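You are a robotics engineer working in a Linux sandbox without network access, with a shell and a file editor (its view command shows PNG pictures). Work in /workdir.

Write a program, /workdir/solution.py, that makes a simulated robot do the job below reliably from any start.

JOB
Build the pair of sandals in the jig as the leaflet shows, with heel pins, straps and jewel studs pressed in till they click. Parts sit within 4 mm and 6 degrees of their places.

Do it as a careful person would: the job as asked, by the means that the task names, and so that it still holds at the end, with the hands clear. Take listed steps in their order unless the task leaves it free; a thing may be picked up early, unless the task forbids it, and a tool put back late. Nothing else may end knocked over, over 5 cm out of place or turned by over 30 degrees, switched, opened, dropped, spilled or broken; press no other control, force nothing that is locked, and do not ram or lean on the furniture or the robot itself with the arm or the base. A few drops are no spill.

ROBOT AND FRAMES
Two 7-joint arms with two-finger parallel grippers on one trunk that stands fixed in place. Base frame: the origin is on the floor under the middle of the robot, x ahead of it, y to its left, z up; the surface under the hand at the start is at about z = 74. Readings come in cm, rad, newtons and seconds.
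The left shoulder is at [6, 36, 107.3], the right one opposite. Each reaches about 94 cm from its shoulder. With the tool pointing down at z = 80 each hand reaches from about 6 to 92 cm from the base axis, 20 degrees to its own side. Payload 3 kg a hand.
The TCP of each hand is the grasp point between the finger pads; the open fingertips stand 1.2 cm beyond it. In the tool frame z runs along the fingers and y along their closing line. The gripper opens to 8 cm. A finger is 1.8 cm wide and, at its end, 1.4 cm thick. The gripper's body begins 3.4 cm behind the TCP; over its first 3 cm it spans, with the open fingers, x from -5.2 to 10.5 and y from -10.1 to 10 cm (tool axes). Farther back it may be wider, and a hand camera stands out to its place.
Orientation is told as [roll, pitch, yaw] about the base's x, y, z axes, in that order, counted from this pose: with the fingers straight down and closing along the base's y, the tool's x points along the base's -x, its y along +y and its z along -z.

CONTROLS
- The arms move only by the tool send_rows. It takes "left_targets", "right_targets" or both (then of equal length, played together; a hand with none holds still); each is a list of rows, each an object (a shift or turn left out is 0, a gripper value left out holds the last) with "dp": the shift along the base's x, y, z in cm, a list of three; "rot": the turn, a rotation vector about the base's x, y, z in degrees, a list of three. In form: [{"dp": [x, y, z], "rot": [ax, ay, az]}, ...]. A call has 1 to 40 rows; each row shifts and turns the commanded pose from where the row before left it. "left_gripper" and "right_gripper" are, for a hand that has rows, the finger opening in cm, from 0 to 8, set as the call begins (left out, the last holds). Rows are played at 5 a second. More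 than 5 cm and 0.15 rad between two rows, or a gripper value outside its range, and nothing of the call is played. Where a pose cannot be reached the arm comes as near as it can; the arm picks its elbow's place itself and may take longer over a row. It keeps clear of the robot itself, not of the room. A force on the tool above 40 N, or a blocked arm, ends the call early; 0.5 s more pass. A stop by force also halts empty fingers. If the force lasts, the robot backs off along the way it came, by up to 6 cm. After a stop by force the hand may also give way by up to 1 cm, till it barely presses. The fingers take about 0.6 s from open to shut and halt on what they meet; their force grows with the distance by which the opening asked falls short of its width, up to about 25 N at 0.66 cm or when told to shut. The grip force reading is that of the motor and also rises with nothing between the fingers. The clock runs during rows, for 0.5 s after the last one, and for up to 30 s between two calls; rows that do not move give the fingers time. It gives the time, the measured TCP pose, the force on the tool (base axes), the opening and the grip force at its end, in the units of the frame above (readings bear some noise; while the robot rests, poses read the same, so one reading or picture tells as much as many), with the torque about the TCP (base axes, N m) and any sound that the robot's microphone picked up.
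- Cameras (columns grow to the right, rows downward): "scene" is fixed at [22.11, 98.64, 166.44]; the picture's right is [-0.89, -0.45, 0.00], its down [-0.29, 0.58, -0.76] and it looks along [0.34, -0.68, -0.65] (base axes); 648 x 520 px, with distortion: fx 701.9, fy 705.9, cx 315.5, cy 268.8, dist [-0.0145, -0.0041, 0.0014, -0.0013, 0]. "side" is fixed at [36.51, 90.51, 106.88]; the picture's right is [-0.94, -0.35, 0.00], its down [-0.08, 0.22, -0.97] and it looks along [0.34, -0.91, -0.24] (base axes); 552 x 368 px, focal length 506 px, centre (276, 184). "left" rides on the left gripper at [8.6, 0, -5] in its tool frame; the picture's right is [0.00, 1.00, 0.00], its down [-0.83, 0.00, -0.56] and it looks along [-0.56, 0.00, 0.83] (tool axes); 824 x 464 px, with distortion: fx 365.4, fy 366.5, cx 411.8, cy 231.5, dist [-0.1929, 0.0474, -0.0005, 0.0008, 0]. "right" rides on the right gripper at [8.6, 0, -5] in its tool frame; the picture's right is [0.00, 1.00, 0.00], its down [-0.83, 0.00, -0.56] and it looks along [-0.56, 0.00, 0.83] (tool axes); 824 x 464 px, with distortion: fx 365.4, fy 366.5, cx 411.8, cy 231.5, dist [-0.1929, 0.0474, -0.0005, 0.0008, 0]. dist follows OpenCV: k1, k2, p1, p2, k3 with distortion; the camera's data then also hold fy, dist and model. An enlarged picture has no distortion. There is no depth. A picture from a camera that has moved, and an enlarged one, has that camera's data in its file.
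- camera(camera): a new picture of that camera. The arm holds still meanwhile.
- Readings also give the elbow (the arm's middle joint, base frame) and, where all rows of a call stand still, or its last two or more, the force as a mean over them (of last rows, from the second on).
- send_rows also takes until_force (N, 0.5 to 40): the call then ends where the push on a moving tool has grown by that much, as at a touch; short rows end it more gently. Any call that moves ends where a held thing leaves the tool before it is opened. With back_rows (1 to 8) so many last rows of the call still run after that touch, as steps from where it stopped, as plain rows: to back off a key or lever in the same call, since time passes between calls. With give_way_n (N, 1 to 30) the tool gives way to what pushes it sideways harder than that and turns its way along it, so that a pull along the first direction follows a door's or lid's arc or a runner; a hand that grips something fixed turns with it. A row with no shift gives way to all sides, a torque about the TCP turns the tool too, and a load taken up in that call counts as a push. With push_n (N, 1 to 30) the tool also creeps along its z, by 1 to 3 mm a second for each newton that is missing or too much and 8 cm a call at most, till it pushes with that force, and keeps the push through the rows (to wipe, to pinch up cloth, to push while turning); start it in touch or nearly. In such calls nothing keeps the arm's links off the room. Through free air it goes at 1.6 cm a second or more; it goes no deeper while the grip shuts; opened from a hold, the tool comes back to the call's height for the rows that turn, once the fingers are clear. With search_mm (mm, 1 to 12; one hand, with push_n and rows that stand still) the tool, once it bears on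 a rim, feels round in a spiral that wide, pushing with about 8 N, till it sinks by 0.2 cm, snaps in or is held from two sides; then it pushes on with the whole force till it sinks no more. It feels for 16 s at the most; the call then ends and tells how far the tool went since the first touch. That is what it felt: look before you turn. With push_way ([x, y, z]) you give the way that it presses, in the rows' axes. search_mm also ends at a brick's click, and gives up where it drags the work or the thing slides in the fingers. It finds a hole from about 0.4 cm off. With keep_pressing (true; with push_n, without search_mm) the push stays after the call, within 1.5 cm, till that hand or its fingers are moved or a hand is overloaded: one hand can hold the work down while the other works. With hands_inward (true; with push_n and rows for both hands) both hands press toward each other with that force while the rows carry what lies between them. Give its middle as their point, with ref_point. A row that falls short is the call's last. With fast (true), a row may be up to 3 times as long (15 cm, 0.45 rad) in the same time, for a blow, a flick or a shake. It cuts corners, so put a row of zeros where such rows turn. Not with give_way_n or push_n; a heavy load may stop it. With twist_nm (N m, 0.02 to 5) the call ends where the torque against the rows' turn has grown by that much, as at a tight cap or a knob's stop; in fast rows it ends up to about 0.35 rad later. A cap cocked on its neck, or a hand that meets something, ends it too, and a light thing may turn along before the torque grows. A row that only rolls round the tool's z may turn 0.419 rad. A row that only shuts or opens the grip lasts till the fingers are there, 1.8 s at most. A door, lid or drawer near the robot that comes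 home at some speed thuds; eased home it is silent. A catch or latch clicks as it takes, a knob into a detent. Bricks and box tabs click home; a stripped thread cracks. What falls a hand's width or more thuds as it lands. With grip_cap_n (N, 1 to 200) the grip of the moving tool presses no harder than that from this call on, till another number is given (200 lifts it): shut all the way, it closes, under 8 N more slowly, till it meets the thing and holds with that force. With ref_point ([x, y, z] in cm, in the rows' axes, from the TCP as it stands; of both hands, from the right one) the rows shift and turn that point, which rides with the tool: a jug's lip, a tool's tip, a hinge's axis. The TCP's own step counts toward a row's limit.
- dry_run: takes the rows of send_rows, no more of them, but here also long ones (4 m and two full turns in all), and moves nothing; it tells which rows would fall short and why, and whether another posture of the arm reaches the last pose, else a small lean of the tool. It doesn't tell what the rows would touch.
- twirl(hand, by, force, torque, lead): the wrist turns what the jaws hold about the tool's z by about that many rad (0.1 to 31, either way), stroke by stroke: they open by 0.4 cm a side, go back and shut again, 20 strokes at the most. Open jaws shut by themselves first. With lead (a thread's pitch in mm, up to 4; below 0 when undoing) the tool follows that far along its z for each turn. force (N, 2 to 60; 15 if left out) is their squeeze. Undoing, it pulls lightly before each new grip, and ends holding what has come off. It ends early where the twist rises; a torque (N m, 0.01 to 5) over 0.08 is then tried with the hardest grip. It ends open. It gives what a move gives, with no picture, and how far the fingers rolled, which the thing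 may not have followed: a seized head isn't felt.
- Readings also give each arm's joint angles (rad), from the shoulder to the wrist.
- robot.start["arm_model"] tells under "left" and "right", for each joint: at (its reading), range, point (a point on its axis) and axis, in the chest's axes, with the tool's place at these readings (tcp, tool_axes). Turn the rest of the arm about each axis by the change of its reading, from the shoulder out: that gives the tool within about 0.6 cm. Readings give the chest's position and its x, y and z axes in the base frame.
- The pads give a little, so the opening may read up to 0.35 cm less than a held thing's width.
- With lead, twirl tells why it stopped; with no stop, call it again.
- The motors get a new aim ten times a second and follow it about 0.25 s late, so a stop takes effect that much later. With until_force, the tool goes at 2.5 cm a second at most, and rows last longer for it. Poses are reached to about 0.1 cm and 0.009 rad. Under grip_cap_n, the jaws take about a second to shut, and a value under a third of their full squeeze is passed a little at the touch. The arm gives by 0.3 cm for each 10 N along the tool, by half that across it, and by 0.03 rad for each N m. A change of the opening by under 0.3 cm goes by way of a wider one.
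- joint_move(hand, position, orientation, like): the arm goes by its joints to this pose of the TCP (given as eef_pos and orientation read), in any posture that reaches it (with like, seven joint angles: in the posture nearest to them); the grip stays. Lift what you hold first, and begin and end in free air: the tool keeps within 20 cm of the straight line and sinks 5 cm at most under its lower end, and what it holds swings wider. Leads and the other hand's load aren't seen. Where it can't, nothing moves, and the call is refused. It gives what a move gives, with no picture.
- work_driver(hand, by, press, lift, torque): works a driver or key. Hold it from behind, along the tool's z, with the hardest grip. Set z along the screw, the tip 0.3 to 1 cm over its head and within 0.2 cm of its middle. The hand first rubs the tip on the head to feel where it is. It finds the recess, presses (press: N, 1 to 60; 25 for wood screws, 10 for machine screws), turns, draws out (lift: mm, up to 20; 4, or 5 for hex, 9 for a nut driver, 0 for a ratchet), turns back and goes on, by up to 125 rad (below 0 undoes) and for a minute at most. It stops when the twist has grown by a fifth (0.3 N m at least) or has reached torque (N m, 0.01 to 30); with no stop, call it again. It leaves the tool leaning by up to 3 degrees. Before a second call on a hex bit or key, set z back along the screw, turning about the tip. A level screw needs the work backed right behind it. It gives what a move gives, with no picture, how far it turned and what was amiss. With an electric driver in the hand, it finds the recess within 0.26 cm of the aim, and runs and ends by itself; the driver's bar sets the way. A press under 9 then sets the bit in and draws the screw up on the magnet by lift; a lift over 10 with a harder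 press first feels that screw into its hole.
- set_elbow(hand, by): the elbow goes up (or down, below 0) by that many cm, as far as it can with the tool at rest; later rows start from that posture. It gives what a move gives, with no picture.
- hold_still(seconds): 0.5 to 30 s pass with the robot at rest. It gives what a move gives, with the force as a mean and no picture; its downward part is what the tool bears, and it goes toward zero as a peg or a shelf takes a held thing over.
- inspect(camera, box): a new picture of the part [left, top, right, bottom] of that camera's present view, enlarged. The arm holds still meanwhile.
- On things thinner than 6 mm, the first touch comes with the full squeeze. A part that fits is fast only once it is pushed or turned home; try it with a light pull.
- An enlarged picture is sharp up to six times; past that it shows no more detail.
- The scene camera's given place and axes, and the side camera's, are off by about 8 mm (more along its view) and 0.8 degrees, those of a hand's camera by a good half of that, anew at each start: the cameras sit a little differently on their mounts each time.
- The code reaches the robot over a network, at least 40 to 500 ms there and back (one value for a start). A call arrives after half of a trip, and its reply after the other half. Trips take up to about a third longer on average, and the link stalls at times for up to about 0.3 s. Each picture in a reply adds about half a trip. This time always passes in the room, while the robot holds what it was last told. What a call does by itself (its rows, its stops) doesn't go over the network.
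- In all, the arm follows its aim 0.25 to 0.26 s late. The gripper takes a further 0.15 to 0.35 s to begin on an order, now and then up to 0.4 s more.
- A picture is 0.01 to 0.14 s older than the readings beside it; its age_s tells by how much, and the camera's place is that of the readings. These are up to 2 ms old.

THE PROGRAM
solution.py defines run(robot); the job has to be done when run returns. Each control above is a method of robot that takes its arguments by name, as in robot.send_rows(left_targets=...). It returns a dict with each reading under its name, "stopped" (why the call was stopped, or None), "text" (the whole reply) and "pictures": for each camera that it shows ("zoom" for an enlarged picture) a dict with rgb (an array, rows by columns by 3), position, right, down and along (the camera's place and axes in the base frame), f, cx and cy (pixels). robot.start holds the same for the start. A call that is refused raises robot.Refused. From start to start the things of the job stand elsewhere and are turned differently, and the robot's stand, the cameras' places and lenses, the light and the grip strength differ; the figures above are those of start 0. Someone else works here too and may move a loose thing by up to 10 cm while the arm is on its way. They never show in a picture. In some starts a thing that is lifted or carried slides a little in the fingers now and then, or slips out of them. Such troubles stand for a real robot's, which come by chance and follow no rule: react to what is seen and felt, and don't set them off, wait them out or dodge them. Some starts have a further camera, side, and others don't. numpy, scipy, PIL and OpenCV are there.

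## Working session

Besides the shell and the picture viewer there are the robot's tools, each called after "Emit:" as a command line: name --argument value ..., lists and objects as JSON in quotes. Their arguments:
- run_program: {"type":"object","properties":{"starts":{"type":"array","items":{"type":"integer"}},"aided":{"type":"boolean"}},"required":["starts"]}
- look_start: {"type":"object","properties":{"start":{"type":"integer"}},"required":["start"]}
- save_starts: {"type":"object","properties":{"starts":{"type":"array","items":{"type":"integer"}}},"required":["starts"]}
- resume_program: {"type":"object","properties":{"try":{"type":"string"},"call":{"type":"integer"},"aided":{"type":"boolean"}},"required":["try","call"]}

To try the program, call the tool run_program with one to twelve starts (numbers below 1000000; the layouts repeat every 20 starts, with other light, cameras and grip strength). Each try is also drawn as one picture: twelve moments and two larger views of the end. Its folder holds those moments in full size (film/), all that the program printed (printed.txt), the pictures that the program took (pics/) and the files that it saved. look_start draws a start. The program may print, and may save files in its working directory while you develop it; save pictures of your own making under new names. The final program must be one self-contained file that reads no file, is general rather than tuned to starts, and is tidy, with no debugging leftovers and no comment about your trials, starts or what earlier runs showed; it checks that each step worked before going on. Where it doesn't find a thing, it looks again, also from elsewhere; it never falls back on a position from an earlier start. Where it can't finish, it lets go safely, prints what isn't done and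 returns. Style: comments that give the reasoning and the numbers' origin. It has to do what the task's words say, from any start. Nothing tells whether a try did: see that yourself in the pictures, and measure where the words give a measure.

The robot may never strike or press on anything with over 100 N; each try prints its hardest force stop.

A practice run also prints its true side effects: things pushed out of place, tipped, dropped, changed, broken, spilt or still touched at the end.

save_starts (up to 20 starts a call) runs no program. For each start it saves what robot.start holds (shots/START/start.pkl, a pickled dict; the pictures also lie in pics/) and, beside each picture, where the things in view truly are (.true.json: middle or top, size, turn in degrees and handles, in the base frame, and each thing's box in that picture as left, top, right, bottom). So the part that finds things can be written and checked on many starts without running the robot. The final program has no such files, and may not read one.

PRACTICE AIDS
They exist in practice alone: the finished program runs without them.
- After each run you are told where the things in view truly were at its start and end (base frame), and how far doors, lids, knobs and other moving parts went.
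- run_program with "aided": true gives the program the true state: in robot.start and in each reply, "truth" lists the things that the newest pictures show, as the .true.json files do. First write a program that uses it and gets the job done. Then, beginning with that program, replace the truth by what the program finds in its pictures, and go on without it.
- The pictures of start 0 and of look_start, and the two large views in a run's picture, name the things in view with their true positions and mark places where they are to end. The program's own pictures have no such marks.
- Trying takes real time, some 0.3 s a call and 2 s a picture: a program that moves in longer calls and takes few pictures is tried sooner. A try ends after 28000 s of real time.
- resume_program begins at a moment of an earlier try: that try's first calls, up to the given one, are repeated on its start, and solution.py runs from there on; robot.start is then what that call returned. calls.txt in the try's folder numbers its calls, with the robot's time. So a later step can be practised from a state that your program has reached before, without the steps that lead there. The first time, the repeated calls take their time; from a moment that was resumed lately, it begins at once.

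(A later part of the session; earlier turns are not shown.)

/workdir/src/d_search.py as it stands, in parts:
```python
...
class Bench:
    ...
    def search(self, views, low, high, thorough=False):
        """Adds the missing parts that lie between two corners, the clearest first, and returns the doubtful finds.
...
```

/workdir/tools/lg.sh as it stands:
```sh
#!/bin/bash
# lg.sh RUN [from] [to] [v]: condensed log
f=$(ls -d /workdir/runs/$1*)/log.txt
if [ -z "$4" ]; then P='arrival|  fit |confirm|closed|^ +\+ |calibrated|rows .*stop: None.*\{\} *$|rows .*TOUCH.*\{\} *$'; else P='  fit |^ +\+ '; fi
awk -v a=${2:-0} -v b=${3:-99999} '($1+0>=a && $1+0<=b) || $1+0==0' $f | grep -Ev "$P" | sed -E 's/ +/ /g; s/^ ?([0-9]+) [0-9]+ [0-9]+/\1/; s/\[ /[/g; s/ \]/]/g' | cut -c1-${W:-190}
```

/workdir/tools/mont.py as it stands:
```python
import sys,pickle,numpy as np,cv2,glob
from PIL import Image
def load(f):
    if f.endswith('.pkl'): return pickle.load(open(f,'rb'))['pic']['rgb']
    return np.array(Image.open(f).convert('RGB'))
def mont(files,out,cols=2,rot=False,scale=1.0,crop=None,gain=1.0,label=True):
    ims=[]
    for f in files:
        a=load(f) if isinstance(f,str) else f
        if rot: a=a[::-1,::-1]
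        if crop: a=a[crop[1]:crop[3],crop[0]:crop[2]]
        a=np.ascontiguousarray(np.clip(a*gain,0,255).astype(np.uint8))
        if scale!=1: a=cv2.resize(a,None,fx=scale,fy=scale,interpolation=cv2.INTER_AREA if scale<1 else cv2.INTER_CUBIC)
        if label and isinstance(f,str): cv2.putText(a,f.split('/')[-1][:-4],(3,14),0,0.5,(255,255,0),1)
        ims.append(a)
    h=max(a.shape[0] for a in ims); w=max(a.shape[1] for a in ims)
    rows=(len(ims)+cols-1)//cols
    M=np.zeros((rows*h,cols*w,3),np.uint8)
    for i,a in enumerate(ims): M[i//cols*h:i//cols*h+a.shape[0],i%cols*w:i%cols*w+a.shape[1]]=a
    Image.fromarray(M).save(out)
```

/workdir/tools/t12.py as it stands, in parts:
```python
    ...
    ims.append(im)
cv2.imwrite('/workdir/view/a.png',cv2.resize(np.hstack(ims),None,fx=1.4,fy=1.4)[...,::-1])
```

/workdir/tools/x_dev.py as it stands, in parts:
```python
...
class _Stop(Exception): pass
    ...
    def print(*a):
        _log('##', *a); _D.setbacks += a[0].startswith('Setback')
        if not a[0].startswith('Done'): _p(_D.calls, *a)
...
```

```bash
cd /workdir; W=180 tools/lg.sh 035_start245 100 745 | grep -v "^[0-9]* \(load\|support\|let go\|seat\|unwound\|rows\)" | head -80; grep -n "push_n': 10" -A1 runs/035_start241/log.txt | cut -c1-170 | tail -14
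```

```text
100 examined tall strap [-9.01 44.95 0.92 -0. -0. 90.02] 0.00 -> tall strap [-9. 44.94 1.01 -0.03 0.19 89.95] 0.88 True ['v034', 'v035', 'v036']
101 PLAN right sole [-9.47 -11.23 1.11 5.88 -22.01 19.68] -> None 2.1 l w5.6/6.6 th0 lean22 yaw-160 c0.8 | l w5.6/6.6 th0 lean17 yaw-90 c1.2 
124 examined right sole [-12.79 8.44 0.83 -0. -17.32 90.16] 0.00 -> right sole [-12.81 8.49 1.46 -0.19 -14.15 90.08] 0.88 True ['v038', 'v039', 'v040']
125 PLAN heel tip [41.78 29.7 0.02 0.07 0.05 51.94] -> None 14.7 l w3.5/4.5 th45 lean45 yaw146 c6.9 | l w3.5/4.5 th45 lean45 yaw-145 c5.8 
135 ## Setback: the fingers didn't close on the heel tip as they should
144 search [33.98 21.87] [49.14 37.03] ['v042', 'v043', 'v044'] 
144 examined heel tip [41.75 29.69 0.05 0.05 0.02 51.83] 0.00 -> heel tip [41.75 29.69 0.05 0.05 0.02 51.83] 0.00 False ['v042', 'v043', 'v044']
145 SHOVE heel tip [42.83 28.23 0.07 0.08 -0.06 79.06] left c80.2 [-0.7 -3.9 0.] 8 lean 48 [41.45 36.35 1.46 179.99 -48.3 3.34]
160 search [34.68 17.47] [49.84 32.63] ['v045', 'v046', 'v047'] 
160 examined heel tip [42.32 25.35 0.07 0.08 -0.06 79.06] 0.00 -> heel tip [42.32 25.35 0.07 0.08 -0.06 79.06] 0.00 False ['v045', 'v046', 'v047']
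162 RAKE heel tip [43.43 25.9 0.1 0.09 -0.05 108.24] right footbed c2.8 [-9.7 2.6 -0.] r w5.3/6.3 th18 lean17 yaw175 c0.2 | l w5.4/6.4 th63 lean17 yaw-15 c0.2
221 examined right footbed [-0.13 -27.59 5. 0. 0. -0.02] 0.00 -> right footbed [-0.02 -27.58 5.1 -0.07 0.06 0.2] 0.91 True ['v056', 'v057', 'v058']
233 search [30.28 19.61] [45.44 34.77] ['v059', 'v060', 'v061'] 
233 examined heel tip [37.76 27.48 0.1 0.09 -0.05 108.24] 0.00 -> heel tip [37.76 27.48 0.1 0.09 -0.05 108.24] 0.00 False ['v059', 'v060', 'v061']
235 PLAN heel tip [40.13 26.41 0.08 0.04 -0. 126.48] -> None 11.2 l w0.6/1.6 th45 lean44 yaw151 c3.2 | l w0.6/1.6 th45 lean45 yaw-125 c5.4 
257 examined heel tip [-9.29 38.03 0. -0. 0. -150.22] 0.00 -> heel tip [-9.29 38.06 0.12 0.02 0.06 -149.63] 0.96 True ['v063', 'v064', 'v065']
258 PLAN heel tip [-9.29 38.06 0.12 0.02 0.06 -149.63] -> heel tip of the left sandal 1.9 l w3.0/4.0 th8 lean8 yaw-59 c0.6 | l w3.0/4.0 th8 lean8 yaw90 c0.5 
284 ## Done: heel tip of the left sandal
286 PLAN heel tip [27.25 -3.78 0.41 -0.03 0.06 0.05] -> heel tip of the right sandal 2.4 l w0.6/1.6 th8 lean8 yaw-24 c0.1 | l w0.6/1.6 th8 lean8 yaw-25 c0.3 
318 ## Done: heel tip of the right sandal
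320 PLAN heel [27.74 12.58 0.41 -0.03 -0.07 2.45] -> heel of the left sandal 1.4 l w5.3/6.3 th0 lean0 yaw-19 c0.6 | l w5.3/6.3 th0 lean0 yaw-21 c0.0 
345 ## Done: heel of the left sandal
347 PLAN heel [36.31 -34.77 0.06 -0.02 -0.03 43.22] -> heel of the right sandal 1.7 r w5.6/6.6 th17 lean18 yaw178 c0.6 | r w5.6/6.6 th17 lean17 yaw134 c0.6 
350 ## Setback: the heel doesn't lie as it did
359 search [27.74 -43.33] [44.36 -26.7] ['v089', 'v090', 'v091'] missing ['heel'] [('heel', array([42., -36., 3.]), np.float64(0.07)), ('heel', array([42., -34., 2.]), np.float64(0
359 examined heel [36.31 -34.77 0.06 -0.02 -0.03 43.22] 0.00 -> heel [36.31 -34.77 0.06 -0.02 -0.03 43.22] 0.00 False ['v089', 'v090', 'v091']
371 search [19.74 -51.33] [52.36 -18.7] ['v092', 'v093', 'v094', 'v095'] 
373 RAKE heel [45.5 -35.07 0.01 -0.07 -0.07 45.18] left sole c3.5 [-11. -0. -0.] l w5.4/6.4 th0 lean0 yaw-176 c0.0 | r w5.5/6.5 th81 lean35 yaw180 c0.7
430 examined left sole [0.08 16.63 5. -0. 0. -0.52] 0.00 -> left sole [0.63 16.72 5.05 0.06 0.13 -1.39] 0.88 True ['v104', 'v105', 'v106']
438 examined heel [38.88 -35.1 0.01 -0.07 -0.07 45.18] 0.00 -> heel [40.1 -35.4 0.06 -0.02 -0. 62.25] 0.85 True ['v106', 'v107', 'v108']
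440 PLAN heel [40.1 -35.4 0.06 -0.02 -0. 62.25] -> heel of the right sandal 4.7 r w5.4/6.4 th26 lean27 yaw174 c1.9 | r w5.4/6.4 th26 lean27 yaw111 c1.2 
449 ## Setback: the fingers didn't close on the heel as they should
455 examined heel [40.09 -35.42 0.05 0.04 -0.05 62.15] 0.00 -> heel [40.93 -35.42 0.05 -0.01 -0.03 85.39] 0.81 True ['v109', 'v110', 'v111']
456 PLAN heel [40.93 -35.42 0.05 -0.01 -0.03 85.39] -> heel of the right sandal 5.8 r w4.7/5.7 th36 lean36 yaw175 c2.4 | r w4.7/5.7 th36 lean36 yaw89 c2.2 
469 ## Setback: the left camera can't get a view
476 UNWIND right [1.66 0.54 -2.2 2.56 0.52 0.98 -0.93] False
483 examined heel [-8.75 -16.7 0. -0. 0. 30.09] 0.00 -> heel [-8.73 -16.63 0.09 -0.04 -0.04 30.02] 0.89 True ['v113', 'v114', 'v115']
484 PLAN heel [-8.73 -16.63 0.09 -0.04 -0.04 30.02] -> heel of the right sandal 0.2 r w5.1/6.1 th0 lean0 yaw-149 c0.1 | r w5.1/6.1 th0 lean0 yaw179 c0.0 
506 ## Done: heel of the right sandal
508 PLAN left sole [0.63 16.72 5.05 0.06 0.13 -1.39] -> left sole of the left sandal 1.6 l w5.4/6.4 th0 lean0 yaw-177 c0.0 | l w5.4/6.4 th0 lean0 yaw-176 c0.0 
532 ## Done: left sole of the left sandal
534 PLAN right sole [-12.81 8.49 1.46 -0.19 -14.15 90.08] -> right sole of the right sandal 2.1 r w5.6/6.6 th8 lean5 yaw90 c1.1 | r w5.6/6.6 th8 lean8 yaw0 c0.7 
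561 ## Done: right sole of the right sandal
569 examined shank [11.1 42.56 0.65 0.01 -17.61 -168.3] 0.89 -> shank [11.09 42.54 0.71 -0.02 -17.52 -168.44] 0.82 True ['v133', 'v134', 'v135']
571 PLAN shank [11.09 42.54 0.71 -0.02 -17.52 -168.44] -> shank of the left sandal 3.8 l w1.5/2.5 th0 lean17 yaw11 c1.6 | l w1.5/2.5 th0 lean0 yaw179 c0.4 
597 ## Done: shank of the left sandal
605 examined shank [-2.95 -36.67 5.4 16.81 15.12 -39.7] 0.87 -> shank [-2.92 -36.7 5.53 16.67 15.4 -39.75] 0.85 True ['v141', 'v142', 'v143']
606 UNWIND right [1.61 0.55 -2.16 2.55 0.55 0.99 -0.95] False
609 PLAN shank [-2.92 -36.7 5.53 16.67 15.4 -39.75] -> shank of the right sandal 2.7 r w1.5/2.5 th0 lean22 yaw-39 c1.1 | r w1.5/2.5 th0 lean0 yaw0 c0.4 
631 ## Done: shank of the right sandal
633 PLAN left footbed [-0.01 27.61 5.04 -0.05 0.01 0.04] -> left footbed of the left sandal 1.7 l w5.5/6.5 th0 lean0 yaw-179 c0.0 | l w5.5/6.5 th0 lean0 yaw179 c0.0 
636 ## Setback: the left footbed doesn't lie as it did
642 examined left footbed [-0.01 27.61 5.04 -0.05 0.01 0.04] 0.00 -> left footbed [-0.96 28.7 5.2 -0.15 0.3 -3.21] 0.98 True ['v150', 'v151', 'v152']
643 PLAN left footbed [-0.96 28.7 5.2 -0.15 0.3 -3.21] -> left footbed of the left sandal 1.4 l w5.5/6.5 th0 lean0 yaw-3 c0.0 | l w5.5/6.5 th0 lean0 yaw0 c0.5 
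664 ## Done: left footbed of the left sandal
665 UNWIND left [1.72 0.48 -2.26 2.56 0.45 0.95 -0.87] False
667 PLAN right footbed [-0.02 -27.58 5.1 -0.07 0.06 0.2] -> right footbed of the right sandal 1.3 r w5.5/6.5 th0 lean0 yaw-179 c0.0 | r w5.5/6.5 th0 lean0 yaw179 c0.5 
699 pressed 0
701 ## Done: right footbed of the right sandal
702 PLAN pin [27.77 40.7 1.71 -14.6 70.85 108.06] -> pin of the left sandal 4.6 l w3.4/4.4 th36 lean37 yaw108 c1.9 | l w3.4/4.4 th36 lean36 yaw164 c1.9 
741 pressed 1
743 ## Done: pin of the left sandal
743 stopped by config
743 end, cpu 532 rss 634
813: 510  832 1728       rows left 1 {'push_n': 10} stop: None F [2.2, -4.8, 8.5] op 0.01 {} ('', [64.45, 1.79, 81.67])
814- 510  832 1728          arrival [ 0.13  0.26 -0.   -0.29  0.06  0.  ]
--
899: 560  910 1885       rows right 40 {'push_n': 10} stop: None F [0.2, -1.5, 8.5] op 0.0 {} ('', [64.61, -8.07, 81.67])
900: 561  910 1888       rows right 1 {'push_n': 10} stop: None F [-2.2, -2.2, 8.7] op 0.0 {} ('', [64.61, -8.06, 81.67])
901- 561  910 1888          arrival [ 0.07 -0.1   0.02  0.11  0.    0.  ]
--
968: 602  984 2036       rows left 40 {'push_n': 10} stop: None F [0.9, -3.1, 9.7] op 0.0 {} ('', [68.53, 1.76, 79.99])
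969: 603  984 2039       rows left 1 {'push_n': 10} stop: None F [2.6, -3.4, 10.3] op 0.0 {} ('', [68.53, 1.76, 79.99])
970- 603  984 2039          arrival [ 0.11  0.28 -0.02 -0.29  0.23  0.  ]
--
1078: 671 1100 2267       rows right 40 {'push_n': 10} stop: None F [-0.9, -2.6, 8.3] op 0.0 {} ('', [68.49, -8.16, 80.0])
1079: 672 1101 2269       rows right 1 {'push_n': 10} stop: None F [-3.4, -4.2, 10.5] op 0.0 {} ('', [68.49, -8.16, 80.0])
1080- 672 1101 2269          arrival [-0.13 -0.08 -0.02  0.   -0.06  0.  ]
```

```bash
cd /workdir; awk '$1>=314 && $1<=331' runs/035_start244/log.txt | cut -c1-190 | grep -v "fit <"; grep -n "^ *3\(1[89]\|2[0-9]\) " runs/035_start244/calls.txt | cut -c1-260; ls runs/035_start244/pics | grep png | awk -F_ '$1>=335 && $1<=375' | tr '\n' ' '
```

```text
 314  475  948       rows left 5 {'until_force': 5} stop: None F [0.3, 1.3, 0.8] op 1.43 {} 
 314  475  948          arrival [ 0.07  0.07 -0.07 -0.09 -0.06  0.11]
 314  475  948    let go at [-0.04  4.93  5.71  0.07 -0.06  0.79]
 315  477  952       rows left 3 {'left_gripper': 2.5} stop: None F [-0.2, -1.2, 3.4] op 2.52 {} 
 316  479  955       rows left 6 {} stop: None F [-0.4, -1.0, -0.7] op 2.52 {} 
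 316  479  955          arrival [-0.02  0.08  0.05  0.    0.11 -0.  ]
 318  479  959    seat [0.13 0.25] [ 0.02  4.91  5.34 -3.88 -0.33  1.16] wanted [0.01 4.85 5.2  0.   0.   0.91]
 321  481  961       rows left 4 {'left_gripper': 0.0} stop: None F [0.7, 0.0, 0.3] op 0.0 {} 
 321  481  961          arrival [ 0.01  0.08 -0.    0.11 -0.1  -0.14]
 322  482  962       rows left 3 {} stop: None F [0.3, 0.4, 0.4] op 0.0 {} 
 322  482  962          arrival [ 0.06  0.03 -0.05  0.11 -0.1  -0.03]
 323  484  965       rows left 8 {'until_force': 5} stop: stopped in row 7 (left hand): TOUCH F [0.2, 0.4, 1.4] op 0.0 {} 
 323  484  965          arrival [-0.02 -0.14 -0.65 -0.06 -0.1  -0.03]
 324  486  972       rows left 10 {'push_n': 8} stop: None F [-2.7, 1.1, 8.0] op 0.0 {} ('', [52.64, 1.8, 80.56])
 325  488  975       rows left 4 {} stop: None F [0.2, -0.2, 0.4] op 0.0 {} 
 325  488  975          arrival [0.04 0.05 0.29 0.   0.   0.  ]
 326  490  977       rows left 2 {'left_gripper': 8.0} stop: None F [-0.6, 0.8, -0.4] op 7.99 {} 
 329  491  980       rows right 4 {'right_gripper': 8.0} stop: None F [0.4, -0.7, -0.1] op 8.0 {} 
 329  491  980          arrival [-0.12 -0.   -0.   -0.09 -0.03  0.08]
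 329  491  980    pressed 0
 331  491  984 ## Setback: the shank isn't in its place
318:318 479.0 s inspect
319:319 479.4 s dry_run
320:320 479.4 s dry_run
321:321 480.8 s send_rows
322:322 482.0 s send_rows
323:323 483.9 s send_rows
324:324 486.5 s send_rows
325:325 487.9 s send_rows
326:326 489.5 s send_rows
327:327 489.8 s dry_run
328:328 489.9 s dry_run
329:329 491.3 s send_rows
342_zoom.png 347_zoom.png 348_zoom.png 353_zoom.png 354_zoom.png 367_zoom.png 368_zoom.png 373_zoom.png 
```

```bash
cd /workdir/tools; export OMP_NUM_THREADS=1 PYTHONPATH=$PYTHONPATH:/workdir/tools; cat dev.py | head -50; ls ../runs/035_start244 | tr '\n' ' ' | cut -c1-1500
```

```text
import sys,pickle,glob,os,json,time
sys.path.insert(0,'/workdir/tools')
for _f in sorted(glob.glob('/workdir/src/*.py')): exec(compile(open(_f).read(),_f,'exec'))
from mont import mont
np.set_printoptions(precision=3,suppress=True,linewidth=200)
def mnt(x): return pose(x[:3],Rotation.from_rotvec(x[3:]).as_matrix())
def six(M): return np.r_[M[:3,3],np.degrees(Rotation.from_matrix(M[:3,:3]).as_rotvec())]
def eul(M): return np.r_[M[:3,3],Rotation.from_matrix(M[:3,:3]).as_euler('xyz',degrees=True)].round(2)
def ld(f): return pickle.load(open(f,'rb'))
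def draw(v,items,up=1,rot=True,crop=None,gain=1.2,blockers=()):
    im=np.clip(cv2.resize(v.rgb,None,fx=up,fy=up,interpolation=cv2.INTER_CUBIC)*float(gain),0,255).astype(np.uint8); P=[]
    cols=[(255,0,255),(0,255,255),(255,255,0),(255,60,60)]
    for k,(shape,at) in enumerate(items):
        e=Edges(v,shape,at,blockers,most=5000); p=(v.project(apply(at,shape.edge[e.index]))+0.5)*up-0.5; P.append(p)
        for q in p: cv2.circle(im,(int(round(q[0]*16)),int(round(q[1]*16))),10,cols[k%4],-1,cv2.LINE_AA,4)
    if crop:
        p=(v.project(apply(items[0][1],items[0][0].hull))+.5)*up-.5
        c=(p.min(0)+p.max(0))/2; w,h=crop; s=max(((p.max(0)-p.min(0))*1.4/[w,h]))
        M=np.array([[1/s,0,w/2-c[0]/s],[0,1/s,h/2-c[1]/s]]); im=cv2.warpAffine(im,M,(w,h),flags=cv2.INTER_AREA)
    return np.ascontiguousarray(im[::-1,::-1]) if rot else im
def survey_dir(s): return '/workdir/runs/%s_start%d/'%('007' if s<10 else '008',s)
_cal=ld('/workdir/view/cal.pkl') if os.path.exists('/workdir/view/cal.pkl') else {}
def survey(s):
    V=[]
    for h in HANDS:
        b,m=_cal[s,h]
        for i in range(6):
            v=View(ld(survey_dir(s)+'%s%d.pkl'%(h[0].upper(),i))['pic'],h,m); v.name='%s%d'%(h[0].upper(),i)
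            v.screens=v.local(apply(v.told@inverse(CAMERA),mesh(finger_solids(8)))); v.pose=inverse(b)@v.pose; V.append(v)
    return V
def ortho(v,xr,yr,z=0,res=.08,step=5):
    x=np.arange(xr[1],xr[0],-res); y=np.arange(yr[1],yr[0],-res); XX,YY=np.meshgrid(x,y,indexing='ij')
    P=np.stack([XX,YY,0*XX+z],-1); uv=v.project(P).astype(np.float32)
    a=np.clip(cv2.remap(v.rgb,uv[...,0],uv[...,1],cv2.INTER_LINEAR)*1.2*v.shows(P)[...,None],0,255).astype(np.uint8); g=a.copy()
    for t in np.arange(np.ceil(xr[0]/step)*step,xr[1],step):
        c=int((xr[1]-t)/res); cv2.line(g,(0,c),(len(y),c),(255,0,255),1); cv2.putText(a,'%g'%t,(2,c),0,.4,(255,255,0),1)
    for t in np.arange(np.ceil(yr[0]/step)*step,yr[1],step):
        c=int((yr[1]-t)/res); cv2.line(g,(c,0),(c,len(x)),(255,0,255),1); cv2.putText(a,'%g'%t,(c+2,12),0,.4,(255,255,0),1)
    return cv2.addWeighted(a,.7,g,.3,0)
TN={'heel tip':'heel tip','pegged heel':'heel','left slotted sole':'left sole','right slotted sole':'right sole','bent shank':'shank','left footbed':'left footbed','right footbed':'right footbed','padded heel pin':'pin','tall silver strap':'tall strap','low glitter strap':'low strap','jewel stud':'stud'}
Y0=[2,-3,7,12,-3,7,7,2,12,7,-3,7,7,2,-3,-3,12,7,7,7]
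def truth(s):
    seen={}
    for f in sorted(glob.glob(f'/workdir/shots/{s}/pics/*.true.json')+glob.glob(f'/workdir/shots/{s+20}/pics/*.true.json')):
        for t in json.load(open(f))['things']: seen[t['name'],tuple(np.round(t['centre'][:2]))]=(TN[t['name']],np.array(t['centre'])-[52.6,Y0[s%20],74],t['yaw'],t['tilt'])
    return list(seen.values())
old_survey=survey
def mkview(d):
    v=View.__new__(View); v.votes=None; v.cast=np.zeros(3); v.__dict__.update(d); v.bins=None; return v
def survey(s):
calls.txt ck0065.pkl ck0083.pkl ck0109.pkl ck0138.pkl ck0177.pkl ck0204.pkl ck0232.pkl ck0258.pkl ck0281.pkl ck0293.pkl ck0331.pkl ck0354.pkl ck0367.pkl ck0384.pkl ck0399.pkl ck0410.pkl ck0430.pkl ck0445.pkl ck0451.pkl ck0457.pkl ck0463.pkl ck0469.pkl ck0475.pkl film film.png log.txt o0041_examine.pkl o0049_examine.pkl o0057_examine.pkl o0065_examine.pkl o0071_confirm.pkl o0077_load.pkl o0089_examine.pkl o0096_confirm.pkl o0103_load.pkl o0115_examine.pkl o0119_confirm.pkl o0125_load.pkl o0131_both.pkl o0131_load.pkl o0138_seat.pkl o0143_confirm.pkl o0149_load.pkl o0155_both.pkl o0155_load.pkl o0163_both.pkl o0163_load.pkl o0170_both.pkl o0170_load.pkl o0177_seat.pkl o0182_confirm.pkl o0190_load.pkl o0196_both.pkl o0196_load.pkl o0204_seat.pkl o0209_confirm.pkl o0217_load.pkl o0223_both.pkl o0223_load.pkl o0232_seat.pkl o0239_confirm.pkl o0245_load.pkl o0252_both.pkl o0252_load.pkl o0258_seat.pkl o0263_confirm.pkl o0268_load.pkl o0274_both.pkl o0274_load.pkl o0281_seat.pkl o0293_examine.pkl o0298_confirm.pkl o0306_load.pkl o0312_both.pkl o0312_load.pkl o0318_seat.pkl o0342_examine.pkl o0347_confirm.pkl o0360_examine.pkl o0364_confirm.pkl o0373_examine.pkl o0377_confirm.pkl o0393_examine.pkl o0399_examine.pkl o0403_confirm.pkl o0419_examine.pkl o0423_confirm.pkl o0439_examine.pkl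 o0445_examine.pkl o0451_examine.pkl o0457_examine.pkl o0463_examine.pkl o0469_examine.pkl o0475_examine.pkl pics printed.txt solution.py start.pkl v001.pkl v002.pkl v003.pkl v004.pkl v005.pkl v006.pkl 
```

```bash
cd /workdir; python - <<'E'
import cv2,numpy as np,glob
fs=['347','348','353','354','367','368']
ims=[]
for f in fs:
    im=cv2.imread('runs/035_start244/pics/%s_zoom.png'%f)[::-1,::-1].copy(); s=640/im.shape[1]; im=cv2.resize(im,(640,360)); cv2.putText(im,f,(5,20),0,.7,(0,255,255),2); ims.append(im)
cv2.imwrite('view/a.png',np.vstack([np.hstack(ims[:3]),np.hstack(ims[3:])]))
E
cat runs/035_start244/pics/347_zoom.json | head -c 700; ls runs/035_start244/pics | grep png | awk -F_ '$1>=355 && $1<=400' | tr '\n' ' '; sed -n 50,90p tools/dev.py | cut -c1-200
```

```text
{"position": [46.89, 1.59, 88.91], "right": [-0.0018, 1.0, 0.008], "down": [0.9044, -0.0018, 0.4266], "along": [0.4266, 0.008, -0.9044], "f": 469.7, "cx": 424.9, "cy": 128.9, "age_s": 0.02}367_zoom.png 368_zoom.png 373_zoom.png 376_zoom.png 379_zoom.png 385_zoom.png 395_zoom.png 398_zoom.png def survey(s):
    f=sorted(glob.glob('/workdir/runs/*_start%d/survey.pkl'%s))
    V=[mkview(x) for x in ld(f[-1])['views']] if f else old_survey(s)
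    for h in HANDS:
        own=[v for v in V if v.hand==h]
        for v in own: v.cast=np.zeros(3)
        c=np.median([v.off_colour() for v in own],0)
        for v in own: v.cast=c
    return V
def world(s):
    d=ld('/workdir/view/world%d.pkl'%s); B=Bench(); B.put_up(d['leaf']); B.parts=[Part(*p) for p in d['parts']]; return B
def job(run,call=None):
    """The job as it stood at a checkpoint, with a robot that does nothing."""
    g=globals()
    if '_load' not in g: exec(open('/workdir/tools/x_dev.py').read().split('_real_run')[0],g)
    d=glob.glob('/workdir/runs/%s*'%run)[0]; fs=sorted(glob.glob(d+'/ck*.pkl'))
    class R: Refused=KeyError
    return g['_load'](R(),fs[-1] if call is None else [f for f in fs if int(f[-8:-4])<=call][-1])
def hd(h): return '%s w%.1f/%.1f th%d lean%d yaw%d c%.1f g%s'%(h.arm.hand[0],h.width,h.opening,angle(h.grip[:3,2],-Z),angle(h.tool[:3,2],-Z),eul(h.tool@pose(rotation=TOOL_DOWN))[5],h.cost,h.grip[:3,3]
```

View /workdir/view/a.png

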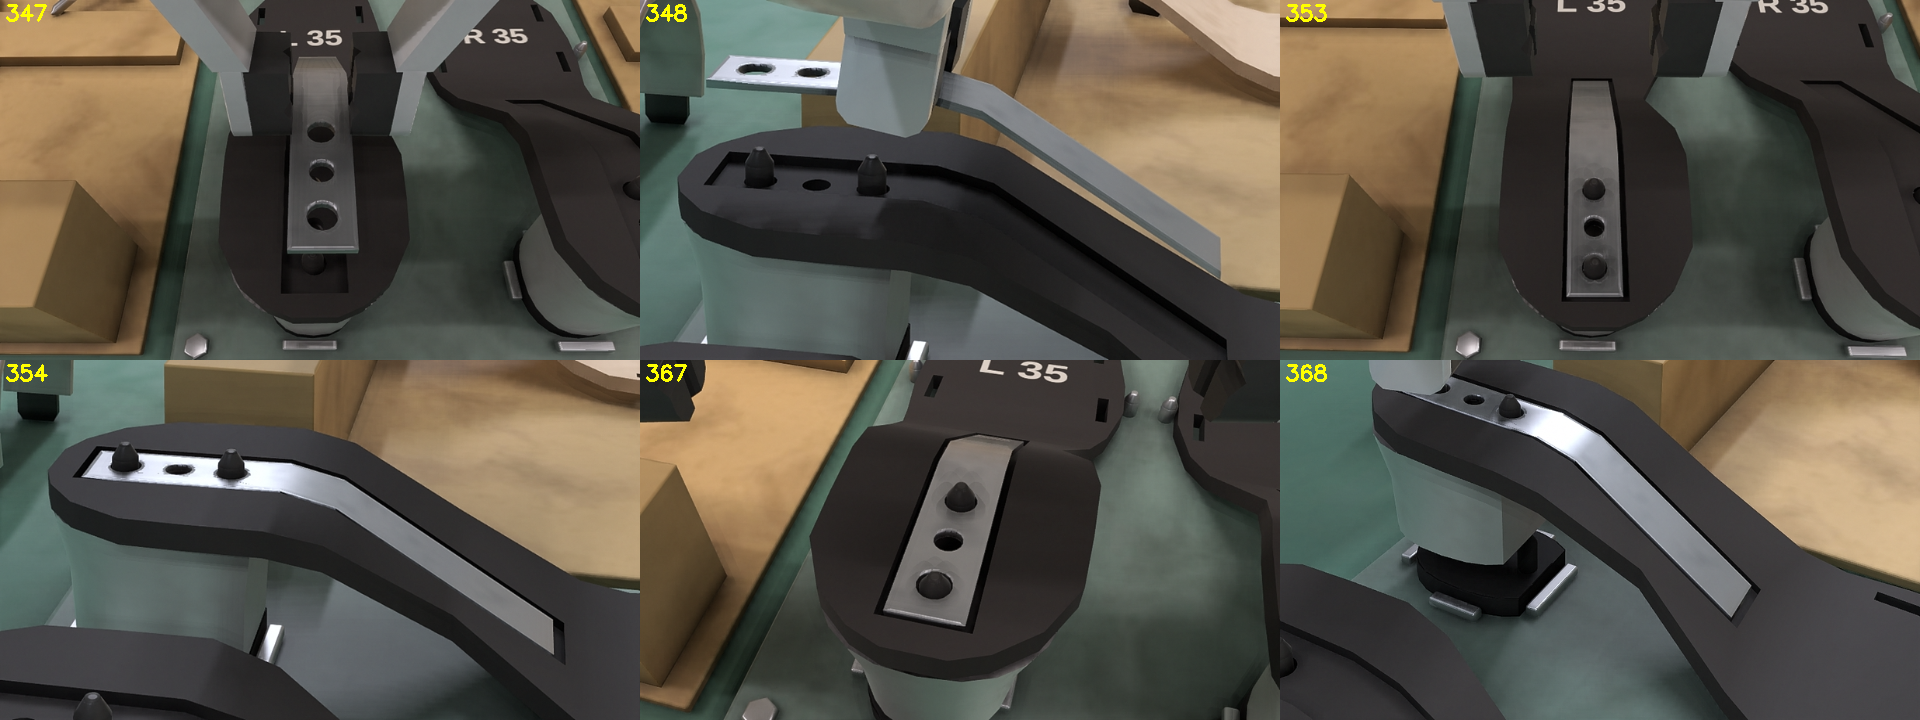

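```bash
cd /workdir; python - <<'E'
import glob,re,collections,numpy as np
d=collections.defaultdict(list)
for f in sorted(glob.glob('runs/0[23]*/log.txt')):
    cur=None; first=False
    for l in open(f):
        if ' PLAN ' in l: cur=l.split('PLAN ')[1].split(' [')[0].replace('left ','').replace('right ',''); first=True; sup=None
        m=re.search(r'support \[([^\]]*)\]',l)
        if m: sup=[float(x) for x in m.group(1).split()]
        m=re.search(r'   seat \[([^\]]*)\]',l)
        if m and cur:
            b,a=[float(x) for x in m.group(1).split()]
            d[cur].append((b,a,first,sup[2] if sup else 0,f[5:18],l.split()[0])); first=False
for k in ('heel tip','heel','sole','shank','footbed'):
    a=np.array([x[1] for x in d[k] if x[2]]); print(k,len(a),np.percentile(a,[5,50,90,95,99]).round(2),(a>0.15).sum(),(a>0.2).sum())
    print('   after press',sorted(round(x[1],2) for x in d[k] if not x[2]))
print([x for x in d['shank'] if x[1]>0.15])
E
```

```text
heel tip 111 [0.03 0.06 0.11 0.12 0.32] 2 2
   after press [0.27, 0.36, 0.37]
heel 102 [0.03 0.08 0.12 0.12 0.15] 0 0
   after press []
sole 100 [0.03 0.08 0.13 0.21 0.77] 7 5
   after press [-0.06, 0.05, 0.09, 0.1, 0.11, 0.13, 0.17]
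shank 97 [0.03 0.08 0.13 0.14 0.25] 4 2
   after press [0.04, 0.05, 0.06, 0.13]
footbed 99 [0.05 0.12 0.19 0.21 0.42] 23 7
   after press [-0.02, 0.02, 0.02, 0.02, 0.03, 0.05, 0.05, 0.09, 0.09, 0.09, 0.1, 0.11, 0.11, 0.11, 0.11, 0.12, 0.12, 0.13, 0.13, 0.14, 0.14, 0.16, 0.16, 0.18, 0.19]
[(0.11, 0.2, True, 4.84, '024_start91/l', '287'), (0.09, 0.17, True, 4.86, '032_start140/', '473'), (0.11, 0.26, True, 4.86, '032_start142/', '443'), (0.13, 0.25, True, 4.89, '035_start244/', '318')]
```

```bash
cd /workdir; python - <<'E'
import glob,re
n=0
for f in sorted(glob.glob('runs/0[23]*/log.txt')):
    L=[l for l in open(f) if re.search(r'PLAN|   load|support \[|## |examined',l)]
    for i,l in enumerate(L):
        if 'slipped' in l and '##' in l:
            n+=1
            if 'support' in L[i-1]:
                print(f,l.strip()[:90])
                for m in L[i+1:i+5]: print('      ',re.sub(r' +',' ',m.strip())[:150])
print(n)
E
```

```text
32
```

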